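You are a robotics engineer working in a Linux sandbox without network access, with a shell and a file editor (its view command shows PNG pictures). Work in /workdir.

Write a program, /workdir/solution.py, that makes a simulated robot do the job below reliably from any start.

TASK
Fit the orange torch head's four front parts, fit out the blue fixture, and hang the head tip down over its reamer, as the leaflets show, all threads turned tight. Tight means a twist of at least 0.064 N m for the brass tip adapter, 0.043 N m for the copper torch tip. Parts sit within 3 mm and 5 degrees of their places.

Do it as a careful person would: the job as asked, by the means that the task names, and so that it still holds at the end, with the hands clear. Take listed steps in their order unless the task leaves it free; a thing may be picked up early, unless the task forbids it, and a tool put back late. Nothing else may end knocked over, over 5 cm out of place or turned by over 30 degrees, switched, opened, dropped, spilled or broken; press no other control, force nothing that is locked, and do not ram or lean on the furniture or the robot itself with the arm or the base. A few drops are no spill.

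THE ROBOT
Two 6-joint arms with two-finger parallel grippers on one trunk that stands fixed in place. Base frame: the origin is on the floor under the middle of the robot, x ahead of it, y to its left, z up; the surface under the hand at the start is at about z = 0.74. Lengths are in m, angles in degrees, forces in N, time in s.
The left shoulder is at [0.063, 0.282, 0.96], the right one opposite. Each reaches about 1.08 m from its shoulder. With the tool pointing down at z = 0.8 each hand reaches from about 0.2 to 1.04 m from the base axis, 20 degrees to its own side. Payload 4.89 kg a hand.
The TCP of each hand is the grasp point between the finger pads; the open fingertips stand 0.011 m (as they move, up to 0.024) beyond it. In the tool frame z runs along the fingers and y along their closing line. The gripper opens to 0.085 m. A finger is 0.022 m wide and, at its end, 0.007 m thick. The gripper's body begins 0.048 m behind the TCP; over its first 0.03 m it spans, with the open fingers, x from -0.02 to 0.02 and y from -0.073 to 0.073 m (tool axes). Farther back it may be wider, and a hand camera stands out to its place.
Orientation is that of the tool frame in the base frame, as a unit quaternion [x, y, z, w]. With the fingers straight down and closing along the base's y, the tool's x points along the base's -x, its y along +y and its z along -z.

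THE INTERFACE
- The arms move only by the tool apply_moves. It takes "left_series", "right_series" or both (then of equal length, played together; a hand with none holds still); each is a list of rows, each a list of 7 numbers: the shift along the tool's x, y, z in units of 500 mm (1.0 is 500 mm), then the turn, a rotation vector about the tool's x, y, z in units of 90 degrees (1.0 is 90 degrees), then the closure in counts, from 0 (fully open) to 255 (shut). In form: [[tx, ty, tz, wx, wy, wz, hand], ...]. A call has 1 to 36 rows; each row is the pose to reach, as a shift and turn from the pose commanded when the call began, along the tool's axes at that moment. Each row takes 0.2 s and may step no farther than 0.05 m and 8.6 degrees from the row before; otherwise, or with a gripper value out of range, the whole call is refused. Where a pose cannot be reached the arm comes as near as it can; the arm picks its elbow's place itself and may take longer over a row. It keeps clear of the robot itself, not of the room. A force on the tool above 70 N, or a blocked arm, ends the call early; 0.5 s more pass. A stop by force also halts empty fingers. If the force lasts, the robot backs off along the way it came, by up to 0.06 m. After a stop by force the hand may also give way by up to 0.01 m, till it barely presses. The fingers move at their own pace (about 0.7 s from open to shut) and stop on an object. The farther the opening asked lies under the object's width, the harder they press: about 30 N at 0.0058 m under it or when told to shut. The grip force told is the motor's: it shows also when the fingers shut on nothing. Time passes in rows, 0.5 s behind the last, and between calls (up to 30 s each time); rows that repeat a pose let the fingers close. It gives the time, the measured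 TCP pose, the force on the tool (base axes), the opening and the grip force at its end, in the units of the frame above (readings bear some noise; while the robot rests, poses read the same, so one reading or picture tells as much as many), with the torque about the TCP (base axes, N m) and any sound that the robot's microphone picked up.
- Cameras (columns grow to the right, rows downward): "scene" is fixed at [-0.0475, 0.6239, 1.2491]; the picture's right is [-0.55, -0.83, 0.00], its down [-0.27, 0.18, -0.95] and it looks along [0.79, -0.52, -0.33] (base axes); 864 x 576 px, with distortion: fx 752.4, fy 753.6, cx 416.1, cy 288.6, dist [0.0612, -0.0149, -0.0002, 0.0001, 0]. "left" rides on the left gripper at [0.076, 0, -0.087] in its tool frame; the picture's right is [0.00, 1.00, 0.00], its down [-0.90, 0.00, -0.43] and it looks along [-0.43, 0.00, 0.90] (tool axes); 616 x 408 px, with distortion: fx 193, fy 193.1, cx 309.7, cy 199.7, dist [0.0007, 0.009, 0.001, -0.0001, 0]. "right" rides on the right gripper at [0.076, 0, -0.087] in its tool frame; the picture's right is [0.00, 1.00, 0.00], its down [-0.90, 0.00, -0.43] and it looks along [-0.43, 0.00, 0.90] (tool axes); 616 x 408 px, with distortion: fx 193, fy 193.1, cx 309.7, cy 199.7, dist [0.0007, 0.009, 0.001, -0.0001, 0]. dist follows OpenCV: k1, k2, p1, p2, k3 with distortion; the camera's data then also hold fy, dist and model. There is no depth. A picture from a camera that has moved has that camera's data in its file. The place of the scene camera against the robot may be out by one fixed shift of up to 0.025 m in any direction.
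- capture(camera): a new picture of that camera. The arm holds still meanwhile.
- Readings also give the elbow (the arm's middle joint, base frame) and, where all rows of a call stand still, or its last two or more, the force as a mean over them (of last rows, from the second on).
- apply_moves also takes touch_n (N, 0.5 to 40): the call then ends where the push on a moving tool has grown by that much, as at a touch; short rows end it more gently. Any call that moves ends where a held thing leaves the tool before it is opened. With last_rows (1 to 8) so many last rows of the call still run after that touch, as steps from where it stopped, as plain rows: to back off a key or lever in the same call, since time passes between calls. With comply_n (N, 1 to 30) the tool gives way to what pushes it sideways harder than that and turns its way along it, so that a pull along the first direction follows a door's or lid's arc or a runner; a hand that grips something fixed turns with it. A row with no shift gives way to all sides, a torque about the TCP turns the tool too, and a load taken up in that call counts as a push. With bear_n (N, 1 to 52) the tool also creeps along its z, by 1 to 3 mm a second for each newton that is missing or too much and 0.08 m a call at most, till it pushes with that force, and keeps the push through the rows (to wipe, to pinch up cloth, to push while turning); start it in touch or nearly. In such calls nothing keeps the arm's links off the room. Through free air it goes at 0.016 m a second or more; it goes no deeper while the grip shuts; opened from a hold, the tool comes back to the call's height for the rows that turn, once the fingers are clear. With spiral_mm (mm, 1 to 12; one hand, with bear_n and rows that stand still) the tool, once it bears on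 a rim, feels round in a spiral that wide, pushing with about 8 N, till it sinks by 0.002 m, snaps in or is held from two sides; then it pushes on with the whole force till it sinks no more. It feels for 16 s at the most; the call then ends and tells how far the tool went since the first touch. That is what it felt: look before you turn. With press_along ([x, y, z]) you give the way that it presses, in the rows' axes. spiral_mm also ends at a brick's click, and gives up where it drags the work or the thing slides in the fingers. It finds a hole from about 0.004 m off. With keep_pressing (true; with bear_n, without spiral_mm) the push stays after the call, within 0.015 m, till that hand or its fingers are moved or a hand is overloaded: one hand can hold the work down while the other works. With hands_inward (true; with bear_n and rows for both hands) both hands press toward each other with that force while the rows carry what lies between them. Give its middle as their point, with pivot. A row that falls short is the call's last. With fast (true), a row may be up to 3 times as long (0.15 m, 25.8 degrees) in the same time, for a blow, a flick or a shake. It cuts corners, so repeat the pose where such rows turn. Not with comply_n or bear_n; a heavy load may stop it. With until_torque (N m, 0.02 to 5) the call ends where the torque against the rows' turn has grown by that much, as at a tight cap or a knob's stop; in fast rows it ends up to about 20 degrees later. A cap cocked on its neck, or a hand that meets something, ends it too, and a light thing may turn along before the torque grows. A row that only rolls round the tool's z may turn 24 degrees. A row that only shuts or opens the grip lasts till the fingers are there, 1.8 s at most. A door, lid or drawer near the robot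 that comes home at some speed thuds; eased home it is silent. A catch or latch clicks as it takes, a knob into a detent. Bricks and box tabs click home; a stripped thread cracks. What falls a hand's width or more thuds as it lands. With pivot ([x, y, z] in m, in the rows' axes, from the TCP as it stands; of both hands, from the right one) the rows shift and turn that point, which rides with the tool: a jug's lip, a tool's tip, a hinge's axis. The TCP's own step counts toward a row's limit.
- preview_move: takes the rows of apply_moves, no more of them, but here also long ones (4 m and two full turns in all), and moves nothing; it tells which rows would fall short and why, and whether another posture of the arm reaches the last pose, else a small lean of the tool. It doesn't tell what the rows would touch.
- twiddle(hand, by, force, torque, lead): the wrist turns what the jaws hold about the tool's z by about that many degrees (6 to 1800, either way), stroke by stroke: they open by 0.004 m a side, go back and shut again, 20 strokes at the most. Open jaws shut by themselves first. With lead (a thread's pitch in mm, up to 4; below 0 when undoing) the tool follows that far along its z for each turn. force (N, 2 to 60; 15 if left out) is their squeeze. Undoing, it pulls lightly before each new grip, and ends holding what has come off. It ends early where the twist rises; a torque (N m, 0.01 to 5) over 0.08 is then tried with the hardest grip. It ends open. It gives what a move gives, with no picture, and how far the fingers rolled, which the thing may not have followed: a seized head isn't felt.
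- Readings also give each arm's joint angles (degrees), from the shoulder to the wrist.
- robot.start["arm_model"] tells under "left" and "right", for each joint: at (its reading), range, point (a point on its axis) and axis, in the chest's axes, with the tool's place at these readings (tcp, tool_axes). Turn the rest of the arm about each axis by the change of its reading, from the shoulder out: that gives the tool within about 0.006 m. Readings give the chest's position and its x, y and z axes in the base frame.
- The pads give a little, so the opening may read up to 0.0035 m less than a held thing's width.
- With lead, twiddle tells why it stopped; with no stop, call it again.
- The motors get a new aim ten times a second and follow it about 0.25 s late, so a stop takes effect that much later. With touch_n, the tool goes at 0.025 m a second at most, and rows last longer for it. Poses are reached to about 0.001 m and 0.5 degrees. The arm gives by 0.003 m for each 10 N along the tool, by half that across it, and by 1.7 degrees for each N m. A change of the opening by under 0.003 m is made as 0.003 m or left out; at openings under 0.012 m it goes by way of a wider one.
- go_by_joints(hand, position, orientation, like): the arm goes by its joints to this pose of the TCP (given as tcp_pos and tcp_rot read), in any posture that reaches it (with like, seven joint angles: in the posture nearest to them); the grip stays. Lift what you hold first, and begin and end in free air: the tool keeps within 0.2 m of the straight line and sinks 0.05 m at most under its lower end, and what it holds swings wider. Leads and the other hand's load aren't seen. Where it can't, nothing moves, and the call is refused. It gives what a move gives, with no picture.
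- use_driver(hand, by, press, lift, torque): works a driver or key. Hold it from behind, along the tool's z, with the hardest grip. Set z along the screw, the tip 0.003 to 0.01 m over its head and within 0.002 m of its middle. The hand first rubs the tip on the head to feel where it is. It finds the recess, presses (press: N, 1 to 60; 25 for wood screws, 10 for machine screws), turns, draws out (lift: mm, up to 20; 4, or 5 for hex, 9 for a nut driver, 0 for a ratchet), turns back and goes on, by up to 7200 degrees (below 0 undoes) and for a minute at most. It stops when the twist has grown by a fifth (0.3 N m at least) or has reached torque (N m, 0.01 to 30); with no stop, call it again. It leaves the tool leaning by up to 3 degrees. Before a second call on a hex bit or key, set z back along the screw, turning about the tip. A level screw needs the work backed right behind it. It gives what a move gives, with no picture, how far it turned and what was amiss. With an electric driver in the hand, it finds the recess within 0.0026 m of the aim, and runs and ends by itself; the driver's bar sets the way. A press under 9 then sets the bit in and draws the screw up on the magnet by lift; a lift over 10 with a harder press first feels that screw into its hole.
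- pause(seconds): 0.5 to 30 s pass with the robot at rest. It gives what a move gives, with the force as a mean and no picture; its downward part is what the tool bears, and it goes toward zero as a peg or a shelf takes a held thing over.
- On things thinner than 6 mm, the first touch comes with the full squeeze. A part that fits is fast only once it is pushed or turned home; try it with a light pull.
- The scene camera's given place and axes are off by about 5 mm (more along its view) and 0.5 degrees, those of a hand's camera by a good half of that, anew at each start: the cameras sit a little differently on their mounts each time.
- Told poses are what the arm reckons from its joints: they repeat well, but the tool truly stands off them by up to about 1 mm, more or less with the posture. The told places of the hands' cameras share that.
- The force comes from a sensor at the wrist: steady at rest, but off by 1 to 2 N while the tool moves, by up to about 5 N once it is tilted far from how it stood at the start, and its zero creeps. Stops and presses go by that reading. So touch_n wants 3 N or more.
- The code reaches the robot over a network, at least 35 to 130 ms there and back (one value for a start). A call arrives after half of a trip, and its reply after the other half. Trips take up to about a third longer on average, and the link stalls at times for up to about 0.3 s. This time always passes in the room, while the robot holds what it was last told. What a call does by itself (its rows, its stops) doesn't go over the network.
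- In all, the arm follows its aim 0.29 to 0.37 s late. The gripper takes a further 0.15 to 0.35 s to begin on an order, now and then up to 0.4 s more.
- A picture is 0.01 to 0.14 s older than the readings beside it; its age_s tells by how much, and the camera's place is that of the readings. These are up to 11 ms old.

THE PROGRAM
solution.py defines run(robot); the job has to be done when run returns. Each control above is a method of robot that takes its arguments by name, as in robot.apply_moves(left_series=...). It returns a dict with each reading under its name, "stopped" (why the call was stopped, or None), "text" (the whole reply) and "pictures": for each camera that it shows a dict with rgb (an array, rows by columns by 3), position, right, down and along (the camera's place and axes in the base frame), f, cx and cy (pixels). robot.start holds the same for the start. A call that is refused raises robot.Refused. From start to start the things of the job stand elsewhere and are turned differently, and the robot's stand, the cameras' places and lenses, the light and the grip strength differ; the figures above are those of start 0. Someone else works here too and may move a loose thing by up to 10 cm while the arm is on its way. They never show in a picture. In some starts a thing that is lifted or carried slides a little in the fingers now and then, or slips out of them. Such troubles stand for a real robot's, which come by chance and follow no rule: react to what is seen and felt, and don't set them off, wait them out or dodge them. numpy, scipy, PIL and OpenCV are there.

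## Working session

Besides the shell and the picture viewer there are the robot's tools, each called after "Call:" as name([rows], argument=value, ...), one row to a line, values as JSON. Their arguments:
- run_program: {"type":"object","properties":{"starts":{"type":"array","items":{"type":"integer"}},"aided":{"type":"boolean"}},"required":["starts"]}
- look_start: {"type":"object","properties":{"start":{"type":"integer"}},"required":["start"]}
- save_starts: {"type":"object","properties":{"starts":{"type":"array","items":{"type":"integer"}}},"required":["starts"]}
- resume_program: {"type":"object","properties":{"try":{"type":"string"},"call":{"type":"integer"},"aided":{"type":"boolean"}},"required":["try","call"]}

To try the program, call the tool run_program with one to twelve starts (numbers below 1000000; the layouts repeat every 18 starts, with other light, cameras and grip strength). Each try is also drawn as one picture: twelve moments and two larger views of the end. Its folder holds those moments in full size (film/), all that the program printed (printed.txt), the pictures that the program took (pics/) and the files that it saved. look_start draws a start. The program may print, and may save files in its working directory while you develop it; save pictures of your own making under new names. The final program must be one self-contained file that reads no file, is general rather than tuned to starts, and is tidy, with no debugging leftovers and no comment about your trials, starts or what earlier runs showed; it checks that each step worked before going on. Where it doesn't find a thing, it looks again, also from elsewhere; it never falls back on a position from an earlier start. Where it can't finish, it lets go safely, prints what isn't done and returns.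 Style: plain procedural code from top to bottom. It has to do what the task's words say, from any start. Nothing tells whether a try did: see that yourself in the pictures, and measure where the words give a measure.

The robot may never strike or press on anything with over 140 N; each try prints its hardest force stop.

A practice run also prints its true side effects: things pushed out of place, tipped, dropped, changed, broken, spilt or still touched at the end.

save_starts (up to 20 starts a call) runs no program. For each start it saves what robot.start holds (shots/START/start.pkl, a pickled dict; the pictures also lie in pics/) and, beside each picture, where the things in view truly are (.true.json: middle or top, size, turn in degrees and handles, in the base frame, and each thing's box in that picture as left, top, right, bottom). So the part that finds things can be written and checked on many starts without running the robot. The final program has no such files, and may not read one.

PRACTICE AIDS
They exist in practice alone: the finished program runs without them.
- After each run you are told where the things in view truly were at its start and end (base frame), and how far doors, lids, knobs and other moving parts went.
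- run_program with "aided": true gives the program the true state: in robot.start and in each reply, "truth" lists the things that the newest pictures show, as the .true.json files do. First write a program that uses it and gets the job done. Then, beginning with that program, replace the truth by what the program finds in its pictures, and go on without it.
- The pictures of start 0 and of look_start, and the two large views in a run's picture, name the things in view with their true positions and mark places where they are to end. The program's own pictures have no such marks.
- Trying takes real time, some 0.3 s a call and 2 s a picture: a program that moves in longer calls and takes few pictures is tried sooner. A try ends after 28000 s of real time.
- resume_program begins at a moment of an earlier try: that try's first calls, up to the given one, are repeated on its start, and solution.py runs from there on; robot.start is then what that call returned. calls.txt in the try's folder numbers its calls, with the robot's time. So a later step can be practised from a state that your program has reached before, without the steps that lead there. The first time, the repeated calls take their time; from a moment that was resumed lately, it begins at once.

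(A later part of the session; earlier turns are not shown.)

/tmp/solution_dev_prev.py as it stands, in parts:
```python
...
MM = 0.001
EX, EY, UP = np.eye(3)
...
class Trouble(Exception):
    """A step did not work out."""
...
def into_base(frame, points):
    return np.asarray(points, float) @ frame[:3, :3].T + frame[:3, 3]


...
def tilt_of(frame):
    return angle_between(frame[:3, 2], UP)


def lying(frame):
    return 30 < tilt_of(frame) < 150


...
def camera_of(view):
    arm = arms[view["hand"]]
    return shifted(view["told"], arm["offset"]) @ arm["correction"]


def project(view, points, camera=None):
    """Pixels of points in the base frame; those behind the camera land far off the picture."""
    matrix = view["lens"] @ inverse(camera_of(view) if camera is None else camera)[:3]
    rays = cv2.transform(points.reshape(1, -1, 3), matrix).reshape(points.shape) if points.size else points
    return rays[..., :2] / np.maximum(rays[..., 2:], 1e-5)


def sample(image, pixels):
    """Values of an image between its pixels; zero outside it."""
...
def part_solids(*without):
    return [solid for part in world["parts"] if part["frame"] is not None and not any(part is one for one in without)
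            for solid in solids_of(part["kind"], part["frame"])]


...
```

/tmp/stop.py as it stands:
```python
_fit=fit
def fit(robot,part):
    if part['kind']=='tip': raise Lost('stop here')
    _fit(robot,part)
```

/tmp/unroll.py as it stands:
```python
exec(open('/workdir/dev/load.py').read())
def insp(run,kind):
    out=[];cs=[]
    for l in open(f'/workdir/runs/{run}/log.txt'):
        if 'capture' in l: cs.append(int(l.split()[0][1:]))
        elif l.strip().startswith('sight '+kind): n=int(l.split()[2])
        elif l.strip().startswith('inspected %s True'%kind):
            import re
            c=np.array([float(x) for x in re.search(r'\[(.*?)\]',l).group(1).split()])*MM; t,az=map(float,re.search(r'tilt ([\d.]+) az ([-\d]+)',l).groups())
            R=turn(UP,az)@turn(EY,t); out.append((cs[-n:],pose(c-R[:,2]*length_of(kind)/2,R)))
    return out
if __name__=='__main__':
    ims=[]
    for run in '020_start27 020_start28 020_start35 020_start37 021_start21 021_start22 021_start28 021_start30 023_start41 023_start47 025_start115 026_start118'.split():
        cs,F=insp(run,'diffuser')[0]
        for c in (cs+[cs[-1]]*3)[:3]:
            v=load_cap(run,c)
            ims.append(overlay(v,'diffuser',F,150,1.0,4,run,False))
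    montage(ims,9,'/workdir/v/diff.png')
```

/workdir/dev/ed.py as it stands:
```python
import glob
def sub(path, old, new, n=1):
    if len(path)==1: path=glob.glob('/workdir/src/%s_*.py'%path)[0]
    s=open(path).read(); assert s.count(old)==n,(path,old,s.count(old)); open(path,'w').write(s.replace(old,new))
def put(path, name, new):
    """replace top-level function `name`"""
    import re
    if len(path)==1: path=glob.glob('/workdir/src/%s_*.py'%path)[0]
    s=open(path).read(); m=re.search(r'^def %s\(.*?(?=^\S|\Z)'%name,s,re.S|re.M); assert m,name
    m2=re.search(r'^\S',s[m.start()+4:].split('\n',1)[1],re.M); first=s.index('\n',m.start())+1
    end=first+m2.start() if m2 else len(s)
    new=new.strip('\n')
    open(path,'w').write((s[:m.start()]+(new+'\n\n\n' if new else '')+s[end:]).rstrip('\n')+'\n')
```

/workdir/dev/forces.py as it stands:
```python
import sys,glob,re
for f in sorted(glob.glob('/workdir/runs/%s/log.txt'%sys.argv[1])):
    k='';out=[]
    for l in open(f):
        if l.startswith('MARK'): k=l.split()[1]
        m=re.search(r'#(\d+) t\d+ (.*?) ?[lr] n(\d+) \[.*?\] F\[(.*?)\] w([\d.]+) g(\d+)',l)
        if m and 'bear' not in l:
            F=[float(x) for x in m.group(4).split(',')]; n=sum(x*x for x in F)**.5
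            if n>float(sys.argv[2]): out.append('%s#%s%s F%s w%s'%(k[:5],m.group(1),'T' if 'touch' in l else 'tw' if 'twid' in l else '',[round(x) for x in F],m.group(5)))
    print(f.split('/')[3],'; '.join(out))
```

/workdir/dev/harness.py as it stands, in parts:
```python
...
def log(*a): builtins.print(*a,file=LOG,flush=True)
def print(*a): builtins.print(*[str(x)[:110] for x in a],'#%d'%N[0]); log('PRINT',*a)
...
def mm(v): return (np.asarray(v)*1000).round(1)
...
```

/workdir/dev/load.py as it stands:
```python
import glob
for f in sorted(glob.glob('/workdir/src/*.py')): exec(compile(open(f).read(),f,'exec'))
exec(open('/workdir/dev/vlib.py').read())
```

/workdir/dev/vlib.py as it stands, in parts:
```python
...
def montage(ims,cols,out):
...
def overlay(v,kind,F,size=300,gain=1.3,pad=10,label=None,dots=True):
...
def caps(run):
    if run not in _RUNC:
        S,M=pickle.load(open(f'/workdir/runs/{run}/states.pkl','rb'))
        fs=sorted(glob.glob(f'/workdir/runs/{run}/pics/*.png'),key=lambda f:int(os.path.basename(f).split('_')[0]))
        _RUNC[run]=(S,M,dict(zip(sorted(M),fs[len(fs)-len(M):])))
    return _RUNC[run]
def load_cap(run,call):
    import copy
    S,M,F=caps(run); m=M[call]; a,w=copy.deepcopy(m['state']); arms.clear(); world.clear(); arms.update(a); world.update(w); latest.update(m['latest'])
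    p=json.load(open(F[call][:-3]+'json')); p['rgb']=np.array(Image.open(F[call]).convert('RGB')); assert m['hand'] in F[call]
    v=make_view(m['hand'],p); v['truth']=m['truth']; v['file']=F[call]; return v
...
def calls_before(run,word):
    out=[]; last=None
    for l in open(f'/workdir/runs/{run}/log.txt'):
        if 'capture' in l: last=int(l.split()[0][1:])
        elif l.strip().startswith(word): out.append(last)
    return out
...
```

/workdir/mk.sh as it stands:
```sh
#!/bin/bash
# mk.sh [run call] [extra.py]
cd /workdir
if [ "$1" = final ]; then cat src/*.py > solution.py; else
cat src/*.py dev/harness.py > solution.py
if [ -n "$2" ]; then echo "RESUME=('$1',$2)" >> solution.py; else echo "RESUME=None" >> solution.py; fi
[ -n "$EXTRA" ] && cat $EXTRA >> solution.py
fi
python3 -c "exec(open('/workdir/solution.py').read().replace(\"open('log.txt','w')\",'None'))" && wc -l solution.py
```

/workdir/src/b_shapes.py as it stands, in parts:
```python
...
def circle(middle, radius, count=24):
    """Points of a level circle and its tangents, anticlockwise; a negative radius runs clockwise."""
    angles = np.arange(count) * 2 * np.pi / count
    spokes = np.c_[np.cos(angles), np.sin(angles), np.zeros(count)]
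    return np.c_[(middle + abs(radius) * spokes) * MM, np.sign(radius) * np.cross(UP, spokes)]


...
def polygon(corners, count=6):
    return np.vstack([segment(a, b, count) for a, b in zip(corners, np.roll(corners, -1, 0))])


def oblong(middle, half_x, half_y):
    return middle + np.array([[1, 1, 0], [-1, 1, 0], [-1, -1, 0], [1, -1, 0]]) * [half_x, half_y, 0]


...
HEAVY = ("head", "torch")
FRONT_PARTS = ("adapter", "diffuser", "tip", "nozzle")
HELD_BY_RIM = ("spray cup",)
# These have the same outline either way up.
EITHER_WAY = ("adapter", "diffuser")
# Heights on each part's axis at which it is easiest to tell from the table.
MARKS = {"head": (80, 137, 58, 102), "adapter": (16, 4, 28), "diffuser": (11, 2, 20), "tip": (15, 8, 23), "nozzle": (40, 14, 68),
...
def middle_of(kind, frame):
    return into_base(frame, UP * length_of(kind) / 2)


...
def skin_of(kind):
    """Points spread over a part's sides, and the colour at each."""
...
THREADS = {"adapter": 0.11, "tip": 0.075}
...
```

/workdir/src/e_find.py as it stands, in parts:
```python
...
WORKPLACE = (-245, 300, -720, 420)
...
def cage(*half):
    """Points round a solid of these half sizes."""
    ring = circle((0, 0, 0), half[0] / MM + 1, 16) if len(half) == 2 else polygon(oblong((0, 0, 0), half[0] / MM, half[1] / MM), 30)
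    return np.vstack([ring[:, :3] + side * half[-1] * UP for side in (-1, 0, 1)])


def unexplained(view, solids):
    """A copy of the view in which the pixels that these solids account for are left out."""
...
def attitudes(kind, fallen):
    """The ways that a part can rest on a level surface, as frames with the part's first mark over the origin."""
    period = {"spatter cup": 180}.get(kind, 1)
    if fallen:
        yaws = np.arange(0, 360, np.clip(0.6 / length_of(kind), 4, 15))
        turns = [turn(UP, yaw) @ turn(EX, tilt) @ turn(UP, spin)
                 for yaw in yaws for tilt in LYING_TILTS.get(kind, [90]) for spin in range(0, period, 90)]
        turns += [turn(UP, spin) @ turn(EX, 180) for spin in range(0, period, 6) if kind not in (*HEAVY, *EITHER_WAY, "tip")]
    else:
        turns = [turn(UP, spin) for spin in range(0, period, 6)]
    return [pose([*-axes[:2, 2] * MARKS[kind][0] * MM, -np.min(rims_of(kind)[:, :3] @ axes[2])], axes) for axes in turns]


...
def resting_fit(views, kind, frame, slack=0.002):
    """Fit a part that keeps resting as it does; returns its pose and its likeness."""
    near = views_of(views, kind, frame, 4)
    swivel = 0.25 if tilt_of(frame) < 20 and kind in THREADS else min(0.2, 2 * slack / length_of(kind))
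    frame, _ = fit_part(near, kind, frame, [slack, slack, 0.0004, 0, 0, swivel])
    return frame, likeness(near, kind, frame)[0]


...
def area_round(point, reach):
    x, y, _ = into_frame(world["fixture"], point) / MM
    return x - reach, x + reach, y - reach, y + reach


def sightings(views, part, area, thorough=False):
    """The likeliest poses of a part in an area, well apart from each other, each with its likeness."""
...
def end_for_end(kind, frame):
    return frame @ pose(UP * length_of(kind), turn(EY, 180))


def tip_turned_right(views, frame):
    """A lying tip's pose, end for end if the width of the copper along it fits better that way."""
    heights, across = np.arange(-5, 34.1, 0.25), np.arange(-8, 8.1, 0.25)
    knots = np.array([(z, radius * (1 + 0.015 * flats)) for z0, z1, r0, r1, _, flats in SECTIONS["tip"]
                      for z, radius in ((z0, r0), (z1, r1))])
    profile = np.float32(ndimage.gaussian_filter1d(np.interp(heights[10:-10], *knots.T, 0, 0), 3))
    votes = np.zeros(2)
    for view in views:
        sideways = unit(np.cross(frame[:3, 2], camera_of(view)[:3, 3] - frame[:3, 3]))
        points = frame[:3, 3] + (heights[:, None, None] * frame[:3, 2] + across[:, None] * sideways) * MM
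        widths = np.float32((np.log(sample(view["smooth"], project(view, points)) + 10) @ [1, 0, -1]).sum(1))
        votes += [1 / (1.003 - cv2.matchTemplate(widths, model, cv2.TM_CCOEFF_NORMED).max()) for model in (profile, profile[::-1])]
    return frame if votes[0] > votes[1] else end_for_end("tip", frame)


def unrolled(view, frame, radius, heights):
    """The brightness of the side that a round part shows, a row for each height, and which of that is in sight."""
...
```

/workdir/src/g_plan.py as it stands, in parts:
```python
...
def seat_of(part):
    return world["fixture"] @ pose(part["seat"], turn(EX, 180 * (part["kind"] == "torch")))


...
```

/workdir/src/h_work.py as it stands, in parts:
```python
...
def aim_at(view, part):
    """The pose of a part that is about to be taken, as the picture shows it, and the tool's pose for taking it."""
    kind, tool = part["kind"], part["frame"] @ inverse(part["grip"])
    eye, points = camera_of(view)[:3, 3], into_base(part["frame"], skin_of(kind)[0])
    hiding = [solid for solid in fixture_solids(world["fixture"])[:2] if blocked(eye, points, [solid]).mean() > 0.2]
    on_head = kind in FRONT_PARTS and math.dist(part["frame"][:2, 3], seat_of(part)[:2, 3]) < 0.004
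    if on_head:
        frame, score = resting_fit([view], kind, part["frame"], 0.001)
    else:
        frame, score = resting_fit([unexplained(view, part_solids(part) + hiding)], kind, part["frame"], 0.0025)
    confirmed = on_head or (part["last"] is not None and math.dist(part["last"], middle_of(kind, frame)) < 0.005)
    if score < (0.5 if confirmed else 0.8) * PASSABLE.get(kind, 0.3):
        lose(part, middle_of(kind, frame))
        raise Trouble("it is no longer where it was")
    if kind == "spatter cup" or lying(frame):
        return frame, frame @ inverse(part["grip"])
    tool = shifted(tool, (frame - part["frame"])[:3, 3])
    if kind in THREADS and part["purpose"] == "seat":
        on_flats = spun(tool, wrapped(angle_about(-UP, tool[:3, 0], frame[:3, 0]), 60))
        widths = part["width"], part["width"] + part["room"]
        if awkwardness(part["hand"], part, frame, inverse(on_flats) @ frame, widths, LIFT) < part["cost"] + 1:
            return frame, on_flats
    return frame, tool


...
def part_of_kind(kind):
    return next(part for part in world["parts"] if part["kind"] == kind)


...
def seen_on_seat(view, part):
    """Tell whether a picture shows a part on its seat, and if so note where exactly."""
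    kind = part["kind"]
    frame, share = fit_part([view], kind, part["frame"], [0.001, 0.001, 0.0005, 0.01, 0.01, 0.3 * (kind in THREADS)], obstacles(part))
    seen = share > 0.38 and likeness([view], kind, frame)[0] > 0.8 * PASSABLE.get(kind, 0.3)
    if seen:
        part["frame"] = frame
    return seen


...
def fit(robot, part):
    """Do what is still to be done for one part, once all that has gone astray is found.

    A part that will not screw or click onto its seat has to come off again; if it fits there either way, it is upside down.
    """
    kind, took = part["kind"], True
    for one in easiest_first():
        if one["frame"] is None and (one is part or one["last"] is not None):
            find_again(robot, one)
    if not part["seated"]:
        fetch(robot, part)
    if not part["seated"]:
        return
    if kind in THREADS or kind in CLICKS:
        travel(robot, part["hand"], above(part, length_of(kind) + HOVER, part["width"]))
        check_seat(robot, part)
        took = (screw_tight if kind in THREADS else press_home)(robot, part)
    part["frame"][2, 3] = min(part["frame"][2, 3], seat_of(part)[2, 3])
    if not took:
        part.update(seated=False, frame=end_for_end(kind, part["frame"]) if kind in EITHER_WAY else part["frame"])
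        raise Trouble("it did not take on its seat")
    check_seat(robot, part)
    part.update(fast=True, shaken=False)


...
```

```bash
cd /workdir; cat > /tmp/e7.py <<'EOF'
exec(open('/workdir/dev/ed.py').read())
sub('e','''    """A lying tip's pose, end for end if the width of the copper along it fits better that way."""''','''    """A lying tip's pose, end for end if its width along it fits better that way; a glare between copper flanks counts as copper."""''')
sub('e','''        widths = np.float32((np.log(sample(view["smooth"], project(view, points)) + 10) @ [1, 0, -1]).sum(1))
''','''        copper = np.log(sample(view["smooth"], project(view, points)) + 10) @ [1, 0, -1]
        copper = np.minimum(np.maximum.accumulate(copper, 1), np.maximum.accumulate(copper[:, ::-1], 1)[:, ::-1])
        widths = np.float32(np.interp(copper, np.percentile(copper, [25, 90]), [-0.3, 1.7]).clip(0, 1).sum(1))
''')
sub('b','''# These have the same outline either way up.
EITHER_WAY = ("adapter", "diffuser")
''','''# These have much the same outline either way up, and go onto their seats both ways.
EITHER_WAY = ("adapter", "diffuser", "tip")
''')
sub('e','''if kind not in (*HEAVY, *EITHER_WAY, "tip")]''','''if kind not in HEAVY + EITHER_WAY]''')
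sub('h','''    on_head = kind in FRONT_PARTS and math.dist(part["frame"][:2, 3], seat_of(part)[:2, 3]) < 0.004
    if on_head:
        frame, score = resting_fit([view], kind, part["frame"], 0.001)
    else:
        frame, score = resting_fit([unexplained(view, part_solids(part) + hiding)], kind, part["frame"], 0.0025)
    confirmed = on_head or (part["last"] is not None and math.dist(part["last"], middle_of(kind, frame)) < 0.005)
''','''    frame, score = resting_fit([unexplained(view, part_solids(part) + hiding)], kind, part["frame"], 0.0025)
    confirmed = part["last"] is not None and math.dist(part["last"], middle_of(kind, frame)) < 0.005
''')
sub('h','''    eye, points = camera_of(view)[:3, 3], into_base(part["frame"], skin_of(kind)[0])
    hiding''','''    if kind in FRONT_PARTS and math.dist(part["frame"][:2, 3], seat_of(part)[:2, 3]) < 0.008:
        return part["frame"], tool
    eye, points = camera_of(view)[:3, 3], into_base(part["frame"], skin_of(kind)[0])
    hiding''')
sub('h','''    """The pose of a part that is about to be taken, as the picture shows it, and the tool's pose for taking it."""''','''    """The pose of a part that is about to be taken, as the picture shows it unless it is on the head, and the tool's pose for that."""''')
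sub('h','''    part["frame"][2, 3] = min(part["frame"][2, 3], seat_of(part)[2, 3])
    if not took:
        part.update(seated=False, frame=end_for_end(kind, part["frame"]) if kind in EITHER_WAY else part["frame"])
        raise Trouble("it did not take on its seat")
''','''    part["frame"][2, 3] = min(part["frame"][2, 3], seat_of(part)[2, 3])
''')
sub('h','''        took = (screw_tight if kind in THREADS else press_home)(robot, part)
''','''        if not (screw_tight if kind in THREADS else press_home)(robot, part):
            part.update(seated=False, frame=end_for_end(kind, part["frame"]) if kind in EITHER_WAY else part["frame"])
            raise Trouble("it did not take on its seat")
''')
sub('h','''    kind, took = part["kind"], True
''','''    kind = part["kind"]
''')
EOF
python3 /tmp/e7.py; grep -H -E 'inspected (reserve|nozzle|rest|flask|spray|reamer|spatter)' runs/0[123]*/log.txt | grep -v -E 'tilt 0.0|None' | grep -v 'reamer' | cut -c1-150
cat > /tmp/t4b.py <<'EOF'
__name__='x'
exec(open('/tmp/unroll.py').read())
for d in sorted(glob.glob('/workdir/runs/0[123]*/log.txt')):
    run=d.split('/')[-2]
    for k,(cs,F) in enumerate(insp(run,'tip')):
        if lying(F):
            vs=[load_cap(run,c) for c in cs]; print(int(tip_turned_right(vs,F)[:3,2]@F[:3,2]>0),int(tip_turned_right(vs,end_for_end('tip',F))[:3,2]@F[:3,2]>0),sep='',end=' ')
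    for k,(cs,F) in enumerate(insp(run,'reserve')):
        if lying(F):
            vs=[load_cap(run,c) for c in cs]; heights=np.arange(5,27,.25); r=[]
            for way in (F,end_for_end('reserve',F)):
                dips=0
                for view in vs:
                    light, seen = unrolled(view, way, 13.4, heights)
                    dips += np.clip(np.minimum(light[:-12], light[12:]) - light[6:-6], 0, 0.1) * seen[6:-6]
                r.append(np.minimum(dips[:-12], dips[12:]).sum(1).max())
            print('\nreserve',run,np.round(r,2))
EOF
python3 /tmp/t4b.py
```

```text
runs/015_start11/log.txt:  inspected nozzle True [660.4 454.  752.8] tilt 90.0 az 127 ERR [ 0.4  1.  -0.2] true tilt 90
runs/017_start2/log.txt:  inspected spray cup True [ 534.2 -154.2  754. ] tilt 77.0 az -160 ERR [ 0.2 -1.2  0. ] true tilt 77
runs/017_start2/log.txt:  inspected flask True [952.  -96.5 758.9] tilt 90.0 az -17 ERR [-3.   0.5  0.9] true tilt 91
runs/017_start2/log.txt:  inspected flask True [955.4 -97.5 758.9] tilt 90.0 az -17 ERR [ 0.4 -0.5  0.9] true tilt 91
runs/017_start2/log.txt:  inspected flask True [955.5 -97.5 758.9] tilt 90.0 az -17 ERR [ 0.5 -0.5  0.9] true tilt 91
runs/017_start2/log.txt:  inspected flask True [955.5 -97.5 758.9] tilt 90.0 az -17 ERR [ 0.5 -0.5  0.9] true tilt 91
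runs/017_start2/log.txt:  inspected flask True [955.5 -97.5 758.8] tilt 90.0 az -17 ERR [ 0.5 -0.5  0.8] true tilt 91
runs/017_start2/log.txt:  inspected flask True [955.7 -97.6 758.8] tilt 90.0 az -17 ERR [ 0.7 -0.6  0.8] true tilt 91
runs/017_start2/log.txt:  inspected flask True [952.  -96.4 758.9] tilt 90.0 az -17 ERR [-3.   0.6  0.9] true tilt 91
runs/017_start2/log.txt:  inspected flask True [955.5 -97.6 758.9] tilt 90.0 az -17 ERR [ 0.5 -0.6  0.9] true tilt 91
runs/017_start2/log.txt:  inspected flask True [955.5 -97.5 758.9] tilt 90.0 az -17 ERR [ 0.5 -0.5  0.9] true tilt 91
runs/018_start1/log.txt:  inspected reserve True [ 512.5 -218.   753.5] tilt 90.0 az 150 ERR [ 4.5  8.  -0.5] true tilt 90
runs/018_start1/log.txt:  inspected reserve True [ 512.  -218.9  753.2] tilt 90.0 az -31 ERR [ 4.   7.1 -0.8] true tilt 90
runs/018_start12/log.txt:  inspected spray cup True [ 735.1 -532.7  753.1] tilt 180.0 az 30 ERR [ 1.1 -0.7  0.1] true tilt 180
runs/018_start12/log.txt:  inspected spray cup True [ 735.4 -532.9  753. ] tilt 180.0 az 157 ERR [ 1.4 -0.9  0. ] true tilt 180
runs/018_start12/log.txt:  inspected spray cup True [ 735.6 -532.7  753.3] tilt 180.0 az 81
runs/018_start12/log.txt:  inspected spray cup True [ 735.8 -533.   753.3] tilt 180.0 az 149
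runs/018_start12/log.txt:  inspected spray cup True [ 736.  -533.   753.1] tilt 180.0 az 94
runs/018_start12/log.txt:  inspected spray cup True [ 736.1 -533.6  753.3] tilt 180.0 az 108 ERR [ 1.1 -0.6  0.3] true tilt 180
runs/018_start12/log.txt:  inspected spray cup True [ 736.2 -533.8  753.1] tilt 180.0 az 106 ERR [ 1.2 -0.8  0.1] true tilt 180
runs/018_start12/log.txt:  inspected spray cup True [ 736.2 -534.3  753. ] tilt 180.0 az 142 ERR [ 1.2 -0.3  0. ] true tilt 180
runs/018_start12/log.txt:  inspected spray cup True [ 736.5 -533.8  753.3] tilt 180.0 az 134 ERR [ 1.5 -0.8  0.3] true tilt 180
runs/020_start25/log.txt:  inspected nozzle True [514.3 202.5 753.3] tilt 90.0 az -87 ERR [ 0.3  0.5 -0.7] true tilt 90
runs/020_start27/log.txt:  inspected flask True [ 808.2 -319.3  758.6] tilt 90.0 az -37 ERR [ 1.2 -0.3 -0.4] true tilt 90
runs/020_start27/log.txt:  inspected reserve True [589.3  77.5 753.6] tilt 90.0 az 172 ERR [ 0.3 -0.5 -0.4] true tilt 90
runs/020_start34/log.txt:  inspected nozzle True [748.1 430.8 753. ] tilt 90.0 az 17 ERR [-0.9 -0.2 -1. ] true tilt 90
runs/020_start34/log.txt:  inspected flask True [ 755.9 -369.   758.4] tilt 90.0 az 81 ERR [-1.1  1.   0.4] true tilt 91
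runs/020_start34/log.txt:  inspected reserve True [ 766.3 -306.5  753. ] tilt 90.0 az -155 ERR [-0.7 -0.5 -1. ] true tilt 90
runs/020_start35/log.txt:  inspected nozzle True [728.6 321.2 753.2] tilt 90.0 az -34 ERR [0.6 0.2 0.2] true tilt 90
runs/020_start37/log.txt:  inspected reserve True [ 624.7 -474.9  753.5] tilt 90.0 az -90 ERR [-3.3  0.1 -0.5] true tilt 90
runs/021_start21/log.txt:  inspected spray cup True [558.  -64.1 753.5] tilt 77.0 az 120 ERR [-1.  -1.1  0.5] true tilt 77
runs/021_start21/log.txt:  inspected spray cup True [558.  -64.2 753.4] tilt 77.0 az 120 ERR [-1.  -1.2  0.4] true tilt 77
runs/021_start21/log.txt:  inspected spray cup True [557.9 -64.2 753.5] tilt 77.0 az 120 ERR [-1.1 -1.2  0.5] true tilt 77
runs/021_start21/log.txt:  inspected spray cup True [558.1 -64.1 753.4] tilt 77.0 az 120 ERR [-0.9 -1.1  0.4] true tilt 77
runs/021_start21/log.txt:  inspected spray cup True [557.9 -64.  753.5] tilt 77.0 az 120 ERR [-1.1 -1.   0.5] true tilt 77
runs/021_start21/log.txt:  inspected spray cup True [558.2 -64.  753.5] tilt 77.0 az 120 ERR [-0.8 -1.   0.5] true tilt 77
runs/021_start21/log.txt:  inspected spray cup True [557.9 -64.  753.4] tilt 77.0 az 120 ERR [-1.1 -1.   0.4] true tilt 77
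runs/021_start21/log.txt:  inspected spray cup True [557.8 -64.1 753.5] tilt 77.0 az 120 ERR [-1.2 -1.1  0.5] true tilt 77
runs/021_start21/log.txt:  inspected spray cup True [558.  -64.2 753.5] tilt 77.0 az 120 ERR [-1.  -1.2  0.5] true tilt 77
runs/021_start21/log.txt:  inspected reserve True [ 687.1 -335.7  753.3] tilt 90.0 az 108 ERR [ 0.1 -0.7 -0.7] true tilt 90
runs/021_start21/log.txt:  inspected reserve True [ 700.5 -459.9  753.4] tilt 90.0 az -83 ERR [-0.5 -1.9 -0.6] true tilt 90
runs/021_start22/log.txt:  inspected reserve True [ 556.9 -419.   753.5] tilt 90.0 az -96 ERR [-1.1 -0.  -0.5] true tilt 90
runs/021_start25/log.txt:  inspected nozzle True [559.5 225.8 753.3] tilt 90.0 az -27 ERR [ 0.5  0.8 -0.7] true tilt 90
runs/021_start28/log.txt:  inspected reserve True [534.1 -16.6 753.4] tilt 90.0 az 104 ERR [ 1.1  0.4 -0.6] true tilt 90
runs/021_start29/log.txt:  inspected nozzle True [660.  453.7 752.8] tilt 90.0 az 127 ERR [ 0.   0.7 -0.2] true tilt 90
runs/021_start31/log.txt:  inspected spray cup True [ 636.8 -324.5  753.5] tilt 180.0 az 108 ERR [-0.2 -0.5  0.5] true tilt 180
runs/022_start101/log.txt:  inspected nozzle True [659.6 452.8 753. ] tilt 90.0 az 127
runs/022_start107/log.txt:  inspected reserve True [ 712.1 -370.7  753.2] tilt 90.0 az -93
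runs/023_start39/log.txt:  inspected spray cup True [602.  -72.3 753.9] tilt 77.0 az 99 ERR [-1.  -0.3 -0.1] true tilt 77
runs/023_start39/log.txt:  inspected flask True [ 540.8 -257.9  758.6] tilt 90.0 az 87 ERR [-1.2 -0.9  0.6] true tilt 91
runs/023_start41/log.txt:  inspected flask True [ 633.1 -582.9  758.4] tilt 90.0 az -149 ERR [-0.9 -0.9  0.4] true tilt 91
runs/023_start47/log.txt:  inspected nozzle True [660.1 453.3 753.1] tilt 90.0 az 127 ERR [0.1 0.3 0.1] true tilt 90
runs/023_start55/log.txt:  inspected rest True [ 553.4 -348.1  765.9] tilt 90.0 az -104 ERR [ 1.4 -0.1 -0.1] true tilt 90
runs/025_start108/log.txt:  inspected nozzle True [579.7 117.2 753.3] tilt 90.0 az -39
runs/025_start110/log.txt:  inspected reserve True [ 609.3 -435.3  753.3] tilt 90.0 az -97
runs/025_start111/log.txt:  inspected flask True [ 563.  -275.1  758.1] tilt 90.0 az 140
runs/026_start119/log.txt:  inspected nozzle True [660.3 452.9 752.7] tilt 90.0 az 127
runs/032_start126/log.txt:  inspected rest True [ 652.4 -269.7  766. ] tilt 90.0 az -41
runs/032_start130/log.txt:  inspected reserve True [ 743.6 -320.4  753.3] tilt 90.0 az 57
11 
reserve 018_start1 [1.42 0.06]

reserve 018_start1 [0.05 1.66]
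11 11 11 11 11 
reserve 020_start27 [3.32 0.04]
11 11 
reserve 020_start34 [3.97 0.05]
11 
reserve 020_start37 [3.16 0.1 ]
11 11 11 11 
reserve 021_start21 [2.75 0.08]

reserve 021_start21 [2.69 0.05]

reserve 021_start22 [5.33 0.09]
11 
reserve 021_start28 [3.96 0.07]
11 11 11 11 11 11 11 11 11 11 11 11 11 11 11 11 11 11 11 
reserve 022_start107 [2.51 0.06]
11 11 
reserve 025_start110 [1.74 0.07]
11 00 11 
reserve 032_start130 [4.47 0.04]
```

```bash
cd /workdir; sed "s/'tip'/'nozzle'/" /tmp/stop.py > /tmp/stop2.py; EXTRA=/tmp/stop2.py ./mk.sh 032_start128 129; python3 dev/forces.py '032*' 7.5 | cut -c1-400; cat dev/brief.py | head -40
```

```text
2131 solution.py
032_start124 torch#354 F[2, 2, -9] w51.2; torch#356 F[2, 2, -9] w51.2; torch#357T F[2, 2, -9] w51.2; torch#358T F[2, 2, -9] w51.2; torch#359T F[2, 2, -9] w51.2; torch#360 F[2, 2, -9] w51.2; torch#361T F[2, 2, -9] w51.2; torch#362 F[1, 2, -9] w51.2; torch#363T F[1, 2, -9] w51.2; torch#376 F[2, 2, -10] w50.9; torch#378 F[2, 2, -13] w50.9; torch#380 F[2, 1, -13] w50.9; torch#381T F[2, 1, -13] w50.9; 
032_start125 
032_start126 torch#352 F[-3, 0, -9] w51.6; torch#354 F[-1, -1, -9] w51.6; torch#355 F[0, -2, -9] w51.6; torch#357 F[-1, -1, -10] w51.6; torch#358T F[0, -1, -9] w51.6; torch#359T F[0, -2, -9] w51.6
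032_start127 reame#175T F[3, -1, 7] w13.9; torch#347 F[0, -7, -4] w51.1; torch#348 F[0, -7, -4] w51.1; torch#350 F[0, -7, -4] w51.1; torch#351T F[0, -7, -4] w51.1; torch#352T F[0, -7, -4] w51.1; torch#353T F[0, -7, -4] w51.1; torch#354T F[-1, -7, -4] w51.1; torch#355T F[0, -7, -4] w51.1; torch#357 F[0, -7, 4] w64.3
032_start128 torch#626 F[-3, -2, -8] w51.4; torch#628 F[-4, -5, -8] w51.4; torch#630 F[-3, -5, -9] w51.4; torch#631T F[-4, -5, -8] w51.4; torch#632T F[-4, -5, -8] w51.4
032_start129 torch#315 F[-2, -2, -10] w51.5; torch#317 F[-2, -2, -10] w51.5; torch#327 F[-2, -2, -11] w51.5; torch#329 F[1, 0, -8] w51.5; torch#330 F[1, 0, -8] w51.5; torch#332 F[1, 0, -9] w51.5; torch#333T F[1, 0, -8] w51.5; torch#334T F[1, 0, -8] w51.5; torch#335T F[0, 1, -8] w51.5
032_start130 torch#474 F[-2, -3, -10] w51.3; torch#476 F[-2, -3, -9] w51.3; torch#478 F[-2, -4, -8] w51.3; torch#479T F[-2, -4, -9] w51.3; torch#480T F[-1, -4, -8] w51.3; torch#481T F[-1, -3, -8] w51.3
032_start131 
import sys,re,glob
# brief.py run... : one short line per step
for run in sys.argv[1:]:
  for d in sorted(glob.glob(f'/workdir/runs/{run}')):
    try: L=open(d+'/log.txt').read().split('\n')
    except FileNotFoundError: continue
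    out='== '+d.split('/')[-1]+':'; pecks=0
    def nums(s): return [float(x) for x in s.replace('[','').replace(']','').split()]
    def err(l):
        m=re.search(r'ERR (\[.*?\])',l); return nums(m[1]) if m else [0]
    for l in L:
        w=l.split()
        if not w: continue
        if w[0]=='peck': pecks+=1; z=nums(l[l.index('['):])[2]; continue
        if w[0][0]=='#':
            m=re.search(r'rolled: (-?\d+)',l)
            if m and m[1]!='300': out+=' tw'+m[1]+('' if 'torque asked' in l else '?')
            m=re.search(r'heard: ([a-z, ]*)',l)
            if m: out+=' '+m[1].strip()+('32' if "32}" in l else '')
            m=re.search(r'(out of reach|blocked|above 70|force on the tool)',l)
            if m: out+=' !!'+m[1]+w[0]
            continue
        if pecks: out+=' p%d'%pecks*(pecks>1)+(' z%.0f'%z if kind not in('adapter','tip','nozzle') and abs(z)>2.4 else ''); pecks=0
        if w[0]=='MARK': kind=w[1]; out+=' | %s#%s'%(w[1][:5],w[-3])
        elif w[0]=='grasp':
            m=re.search(r'grasp (.*) (seat|stand|lay) (\w)\w* cost (\S+) .*lean (\S+)',l)
            if m[2]!='seat' or float(m[4])>4 and m[1]!='torch': out+=' %s%s %s c%.0f %.0f°'%(m[1]+' ' if not m[1].startswith(kind) else '',m[2],m[3],float(m[4]),float(m[5]))
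        elif w[0]=='pregrasp':
            s=float(re.search(r'like (\S+)',l)[1])
            if s<.35 or max(map(abs,err(l)))>2.6: out+=' pre%.2f%s'%(s,err(l))
        elif w[0]=='inhand':
            a,b=re.findall(r'(\[.*?\]) lean (\S+)',l); dd=max(abs(x-y) for x,y in zip(nums(a[0]),nums(b[0]))); dl=float(b[1])-float(a[1])
            if dd>2 or 2<abs(dl)<90: out+=' slid%.0f/%.0f°'%(dd,dl)
            if max(map(abs,err(l)))>2.6: out+=' inERR%s'%err(l)
        elif w[0]=='seated':
            s=float(re.search(r'share (\S+)',l)[1])
            if s<.55: out+=' seated%.2f'%s
        elif w[0]=='inspected': out+=' insp '+w[1][:5]+('' if 'True' in l else ' NO')+(str(err(l)) if max(map(abs,err(l)))>3 else '')
        elif w[0] in('PRINT','GONE','NOGRASP','REFUSED','SLOW','END','Traceback') or 'Error' in w[0]: out+=' <'+re.sub(r'stopped in row.*?: |; the comm.*|PRINT ','',l.strip())[:70]+'>'
    print(out)
```

Call:
resume_program(try="032_start128", call=129)

```text
start 128: the program ran to its end; ended at 805 s after 81 calls; force stops 0; side effects: none; picture: runs/033_start128/film.png
truly, at the start (base frame, m): reamer middle [0.785, 0.127, 0.753], turned -25.0 degrees; head rest middle [0.858, -0.44, 0.8], turned -8.0 degrees; small oil flask middle [0.899, -0.06, 0.786], turned -60.0 degrees; yellow spatter cup middle [0.868, -0.203, 0.757], turned -42.0 degrees; silver reserve nozzle middle [0.591, -0.387, 0.776], turned 68.0 degrees; silver reserve nozzle middle [0.686, -0.503, 0.776], turned -92.0 degrees; silver reserve nozzle middle [0.77, -0.446, 0.776], turned -48.0 degrees; orange torch head middle [0.725, 0.035, 0.853], turned -90.0 degrees; brass spray cup middle [0.59, -0.1, 0.753], turned -118.0 degrees; brass tip adapter middle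 [0.581, -0.189, 0.756], turned -63.0 degrees; white gas diffuser middle [0.848, -0.001, 0.751], turned 6.0 degrees; copper torch tip middle [0.81, 0.151, 0.745], turned 11.0 degrees; copper torch nozzle middle [0.624, -0.008, 0.776], turned 140.0 degrees; torch head leaflet middle [1.009, 0.221, 0.873], turned -87.0 degrees
truly, at the end (base frame, m): reamer middle [0.785, 0.127, 0.753], turned -25.0 degrees; head rest middle [0.858, -0.44, 0.8], turned -8.0 degrees; small oil flask middle [0.899, -0.06, 0.786], turned -60.0 degrees; yellow spatter cup middle [0.868, -0.203, 0.757], turned -42.0 degrees; silver reserve nozzle middle [0.591, -0.387, 0.776], turned 68.0 degrees; silver reserve nozzle middle [0.686, -0.503, 0.776], turned -92.0 degrees; silver reserve nozzle middle [0.77, -0.446, 0.776], turned -48.0 degrees; orange torch head middle [0.725, 0.035, 0.853], turned -92.0 degrees; brass spray cup middle [0.59, -0.1, 0.753], turned -118.0 degrees; brass tip adapter middle [0.725, 0.035, 0.958], turned -62.0 degrees; white gas diffuser middle [0.725, 0.035, 0.953], turned -54.0 degrees; copper torch tip middle [0.725, 0.035, 0.982], turned 44.0 degrees; copper torch nozzle middle [0.624, -0.008, 0.776], turned 140.0 degrees
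tip: it did not take on its seat #156
Stopped: stop here #209
Not known to be in place: nozzle, reamer, rest, spray cup, flask, spatter cup, reserve, reserve, reserve, torc #210
```

```bash
cd /workdir; python3 dev/brief.py '033*' '032_start12[45679]' '032_start13*' | cut -c1-900; ./mk.sh
```

```text
== 033_start128: | tip#129 tw900? tw900? <tip: it did not take on its seat> | tip#156 lay l c14 -90° | tip#171 stand l c8 -45° slid2/-6° | tip#184 tw774 tw1 <Stopped: stop here> <Not known to be in place: nozzle, reamer, rest, spray cup, flask, spat> <END real 818>
== 032_start124: | adapt#41 tw763 tw0 | diffu#68 snap | tip#96 tw789 tw1 | nozzl#124 snap | reame#151 | rest#169 | spray#190 snap | flask#215 | spatt#235 p6 z10 p4 | reser#289 | reser#306 | reser#325 | torch#345 slid26/-0° p3 <torch: it slid in the fingers> | torch#366 slid3/1° <All done.> <END real 1227>
== 032_start125: insp tip | adapt#47 tw766 tw0 | diffu#76 p4 snap | tip#112 seat l c4 -0° tw766 tw0 | nozzl#137 snap | reame#161 slid4/-0° | rest#175 | spray#197 snap | flask#222 | spatt#240 | reser#256 | reser#274 | reser#293 | torch#309 <All done.> <END real 1059>
== 032_start126: | adapt#41 slid4/0° tw771 tw0 | diffu#67 snap | tip#96 tw791 tw8 | nozzl#123 snap | reame#152 | rest#168 thud <rest: the held thing left the tool> | rest#177 <SLOW sightings 17> insp rest stand r c5 60° | rest#203 | spray#220 snap | flask#243 <flask: the held thing left the tool> slid35/0° | flask#261 | spatt#277 slid3/0° | reser#292 pre0.33[0] | reser#308 p2 | reser#329 | torch#345 <All done.> <END real 1307>
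== 032_start127: insp head | head#47 seat l c8 55° z3 | adapt#63 tw761 tw0 | diffu#87 snap | tip#111 tw779 tw0 | nozzl#136 snap | reame#161 | rest#178 | spray#195 pre-0.00[0] <spray cup: it is no longer where it was> | spray#198 insp spray p2 snap | flask#241 | spatt#261 p2 | reser#282 | reser#298 | reser#316 | torch#334 <All done.> <END real 1266>
== 032_start129: | adapt#41 tw760 tw0 | diffu#67 snap | tip#91 tw778 tw5 | nozzl#116 snap | reame#140 slid6/-0° | rest#160 | spray#180 snap | flask#206 | spatt#223 stand r c4 -20° | spatt#238 | reser#256 | reser#272 slid2/0° | reser#288 | torch#304 slid20/0° <torch: it slid in the fingers> | torch#320 <All done.> <END real 1267>
== 032_start130: <SLOW sightings 25> insp head insp reame insp adapt insp tip | head#67 | adapt#87 <NOGRASP adapter> <SLOW choose_grasp 11> spatter cup stand r c4 0° | adapt#101 pre0.00[0] <adapter: it is no longer where it was> | adapt#103 insp adapt NO insp adapt stand l c8 45° | adapt#156 p5 tw742 tw0 | diffu#193 snap | tip#220 tw787 tw1 | nozzl#248 slid38/0° snap | reame#276 slid3/-0° | rest#292 | spray#307 snap | flask#333 | spatt#350 | reser#365 pre0.32[0] slid18/0° | reser#382 | reser#400 pre0.33[0] thud <reserve: the held thing left the tool> | reser#409 insp reser lay r c14 90° pre0.26[0] slid3/0° | reser#434 stand l c7 -75° | reser#449 | torch#466 <All done.> <END real 1669>
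== 032_start131: insp head insp tip | head#53 seat l c5 45° p2 | adapt#73 tw778 tw0 | diffu#100 snap | tip#126 stand l c10 -30° pre0.12[0] <tip: it is no longer where it was> | tip#128 insp tip stand l c11 30° | tip#156 tw789 tw1 | nozzl#185 snap | reame#209 | rest#226 | spray#246 snap | flask#272 | spatt#287 | reser#304 | reser#321 pre0.33[0] | reser#340 | torch#358 <All done.> <END real 1306>
2127 solution.py
```

```bash
cd /workdir; grep -E 'spatter' runs/032_start124/log.txt | cut -c1-200; grep -E 'sight adapter|inspected adapter' runs/032_start130/log.txt runs/025_start112/log.txt | cut -c1-200; grep -E 'tip' runs/032_start131/log.txt | head -14| cut -c1-200
```

```text
  sight spatter cup 20 0.74 [ 547.9 -422.9  757.1] tilt 0.0 az 69
MARK spatter cup 235 real 790
  grasp spatter cup seat right cost 0.9 room 0.02 [ 0.  -0.  38.6] lean 0.0 side -0.0
  pregrasp spatter cup like 0.71 moved [-0.8  0.6 -0.1] [ 547.1 -422.3  757.1] tilt 0.0 az -48
  inhand spatter cup [-1.   0.1 38.6] lean 0.3 side -0.0 -> [-0.7  0.1 38.8] lean 0.4 side -0.0 shares 0.84 0.88 [ 681.1 -200.8  813.5] tilt 0.3 az 105
  seat spatter cup [ 0.1 -0.  -0. ] share 0.38
  peck spatter cup [-0.  -0.4  9.7]
  peck spatter cup [-0.8  0.7  9.5]
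  peck spatter cup [0.6 0.  9.6]
  peck spatter cup [-0.8 -0.3  9.6]
  peck spatter cup [0.7 1.  9.8]
  peck spatter cup [ 0.4 -1.   9.9]
  inhand spatter cup [-0.7  0.1 38.8] lean 0.4 side -0.0 -> [-0.7 -0.1 38.2] lean 0.4 side 0.0 shares 0.87 0.87 [ 682.1 -203.2  813.4] tilt 0.2 az -150
  seat spatter cup [0. 0. 0.] share 0.26
  peck spatter cup [ 0.2 -0.7 10.3]
  peck spatter cup [-1.2  0.1 10.4]
  peck spatter cup [ 1.   0.4 10.1]
  peck spatter cup [-0.3  0.7  0.5]
  seated spatter cup share 0.78 [-0.8  0.5  0.1] [ 680.7 -201.6  773.1] tilt 0.3 az -115
runs/032_start130/log.txt:  sight adapter 20 0.26 [ 483.5 -315.5  756. ] tilt 0.0 az -154; 0.17 [433.8 323.9 756.1] tilt 0.0 az -106
runs/032_start130/log.txt:  sight adapter 3 0.30 [ 453.  -285.7  756.1] tilt 0.0 az -170; 0.12 [ 456.5 -328.2  756. ] tilt 0.0 az 45
runs/032_start130/log.txt:  inspected adapter True [ 453.  -285.7  756.1] tilt 0.0 az -170
runs/032_start130/log.txt:  sight adapter 3 
runs/032_start130/log.txt:  inspected adapter False None
runs/032_start130/log.txt:  sight adapter 11 0.56 [442.4 328.3 745.8] tilt 90.0 az 17; 0.03 [424.4 147.3 756. ] tilt 0.0 az -162
runs/032_start130/log.txt:  sight adapter 3 0.56 [442.7 327.9 745.8] tilt 90.0 az 17
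runs/032_start130/log.txt:  inspected adapter True [442.7 327.9 745.8] tilt 90.0 az 17
runs/025_start112/log.txt:  sight adapter 20 0.19 [432.  326.8 756. ] tilt 0.0 az 177; 0.15 [ 488.6 -311.6  756. ] tilt 0.0 az -170
runs/025_start112/log.txt:  sight adapter 3 -0.02 [435.6 327.8 746. ] tilt 90.0 az 133
runs/025_start112/log.txt:  sight adapter 3 -0.00 [ 458.4 -331.9  756. ] tilt 0.0 az 142
runs/025_start112/log.txt:  inspected adapter False None
runs/025_start112/log.txt:  sight adapter 11 0.54 [442.5 328.2 746.1] tilt 90.0 az 15
runs/025_start112/log.txt:  sight adapter 3 0.58 [442.7 328.2 746.3] tilt 90.0 az 17
runs/025_start112/log.txt:  inspected adapter True [442.7 328.2 746.3] tilt 90.0 az 17
  sight tip 20 0.32 [736.4 309.7 754.6] tilt 0.0 az 4; 0.02 [730.  276.1 766.7] tilt 0.0 az -37
  sight tip 3 0.48 [736.7 309.8 754.7] tilt 0.0 az 117; 0.03 [730.  275.3 766.6] tilt 0.0 az -38
  inspected tip True [736.7 309.8 754.7] tilt 0.0 az 117
MARK tip 126 real 489
  grasp tip stand left cost 10.3 room 0.02 [-13.   0.  39.] lean -30.0 side 0.0
  pregrasp tip like 0.12 moved [ 2.7 -0.6  0. ] [739.4 309.2 754.7] tilt 0.0 az 101
PRINT tip: it is no longer where it was
MARK tip 128 real 507
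  sight tip 3 0.43 [736.5 309.2 754.5] tilt 0.0 az 80; 0.04 [730.  276.  766.5] tilt 0.0 az -29
  sight tip 3 0.46 [736.5 309.7 754.6] tilt 0.0 az 101; 0.02 [729.8 275.3 766.5] tilt 0.0 az -37
  inspected tip True [736.5 309.7 754.6] tilt 0.0 az 101
  grasp tip stand left cost 10.8 room 0.02 [13.  0. 39.] lean 30.0 side -0.0
  pregrasp tip like 0.42 moved [-0.1 -1.7  0.1] [736.4 308.  754.7] tilt 0.0 az 72
  inhand tip [11.3 -0.1 39. ] lean 29.7 side 0.0 -> [11.2  0.  39. ] lean 29.6 side -0.0 shares 0.85 0.87 [483.8 160.6 783.5] tilt 0.3 az 166
```

```bash
cd /workdir; grep -E 'spatter' runs/032_start130/log.txt | cut -c1-200; cat > /tmp/t3.py <<'EOF'
__name__='x'
exec(open('/tmp/unroll.py').read())
run='032_start130'; ims=[]
cs,F=insp(run,'adapter')[0]
for c in cs:
    v=load_cap(run,c); ims.append(overlay(v,'spatter cup',part_of_kind('spatter cup')['frame'],260,1.0,25,str(c)))
for c in calls_before(run,'pregrasp spatter'):
    v=load_cap(run,c); ims.append(overlay(v,'spatter cup',part_of_kind('spatter cup')['frame'],260,1.0,25,str(c)))
montage(ims,6,'/workdir/v/t.png')
EOF
python3 /tmp/t3.py
```

```text
  sight spatter cup 20 0.80 [ 469.  -304.7  757.2] tilt 0.0 az -155
  grasp spatter cup stand right cost 3.9 room 0.02 [ 0.   0.  38.6] lean 0.0 side -0.0
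  pregrasp spatter cup like 0.69 moved [ 0.5 -0.5  0.1] [ 469.5 -305.2  757.3] tilt 0.0 az 165
  inhand spatter cup [ 0.  -0.1 38.6] lean -0.1 side 0.0 -> [ 0.3  0.5 39.7] lean -0.1 side -0.0 shares 0.70 0.73 [400.  135.4 784. ] tilt 0.4 az 41
MARK spatter cup 350 real 1237
  grasp spatter cup seat left cost 0.7 room 0.02 [ 0.   0.  38.6] lean 0.0 side 0.0
  pregrasp spatter cup like 0.72 moved [-0.4 -1.2  0. ] [400.5 134.  757. ] tilt 0.0 az 130
  inhand spatter cup [ 0.1  0.5 38.9] lean -0.1 side -0.0 -> [ 0.1  0.4 38.6] lean -0.1 side -0.0 shares 0.78 0.79 [ 532.  -152.2  815.2] tilt 0.4 az 166
  seat spatter cup [ 0.8 -0.3  0. ] share 0.37
  peck spatter cup [0.1 0.  0.6]
  seated spatter cup share 0.67 [ 0.5 -0.3  0.1] [ 531.9 -152.6  773.1] tilt 0.3 az 148
(1300, 260)
```

View /workdir/v/t.png

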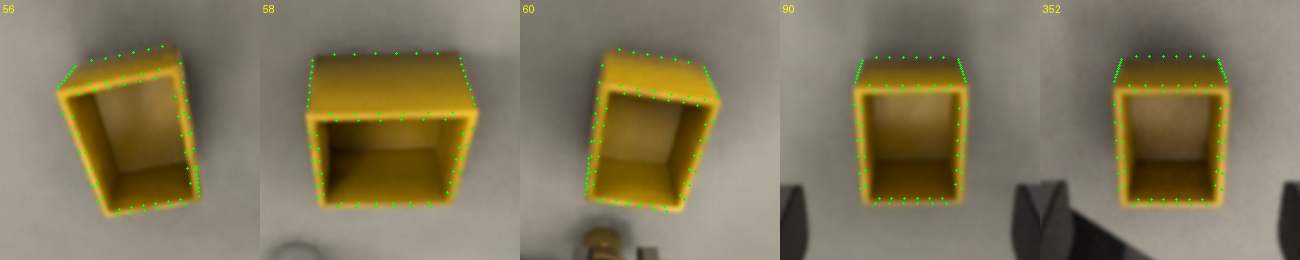

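```bash
cd /workdir; cat > /tmp/t3.py <<'EOF'
__name__='x'
exec(open('/tmp/unroll.py').read())
run='032_start130'
cs,F=insp(run,'adapter')[0]
for m in (0,1,1.5):
    @functools.cache
    def cage(*half):
        ring = circle((0, 0, 0), half[0] / MM + 1, 16) if len(half) == 2 else polygon(oblong((0, 0, 0), half[0] / MM+m, half[1] / MM+m), 30)
        return np.vstack([ring[:, :3] + side * half[-1] * UP for side in (-1, 0, 1)])
    vs=[load_cap(run,c) for c in cs]; p=part_of_kind('adapter')
    print(m,[(mm(middle_of('adapter',f)),round(s,2)) for f,s in sightings(vs,p,area_round(np.array([.4835,-.3155,.756]),38),True)[:2]])
    allc=sorted(caps(run)[1]); allc=allc[:18]
    vs=[load_cap(run,c) for c in allc]; load_cap(run,cs[0]); p=part_of_kind('adapter')
    print('   survey',[(mm(middle_of('adapter',f)),round(tilt_of(f)),round(s,2)) for f,s in sightings(vs,p,WORKPLACE)[:3]])
EOF
python3 /tmp/t3.py
```

```text
0 [(array([ 452.1, -286.5,  756. ]), np.float64(0.27)), (array([ 456.2, -328.4,  756. ]), np.float64(0.12))]
   survey [(array([ 483. , -325.3,  756. ]), 0, np.float64(0.32))]
1 [(array([ 488.7, -300.6,  756. ]), np.float64(0.03))]
   survey []
1.5 []
   survey []
```

```bash
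cd /workdir; cat > /tmp/e8.py <<'EOF'
exec(open('/workdir/dev/ed.py').read())
sub('e','''    """Points round a solid of these half sizes."""
    ring = circle((0, 0, 0), half[0] / MM + 1, 16) if len(half) == 2 else polygon(oblong((0, 0, 0), half[0] / MM, half[1] / MM), 30)
''','''    """Points just outside a solid of these half sizes."""
    across = np.array(half[:-1]) / MM + 1
    ring = circle((0, 0, 0), *across, 16) if len(across) == 1 else polygon(oblong((0, 0, 0), *across), 30)
''')
EOF
python3 /tmp/e8.py; ./mk.sh; python3 -c "
exec(open('/workdir/dev/load.py').read()); print(cage(.01,.02).shape,cage(.01,.02,.03).max(0))"
```

```text
2128 solution.py
(48, 3) [0.011 0.021 0.03 ]
```

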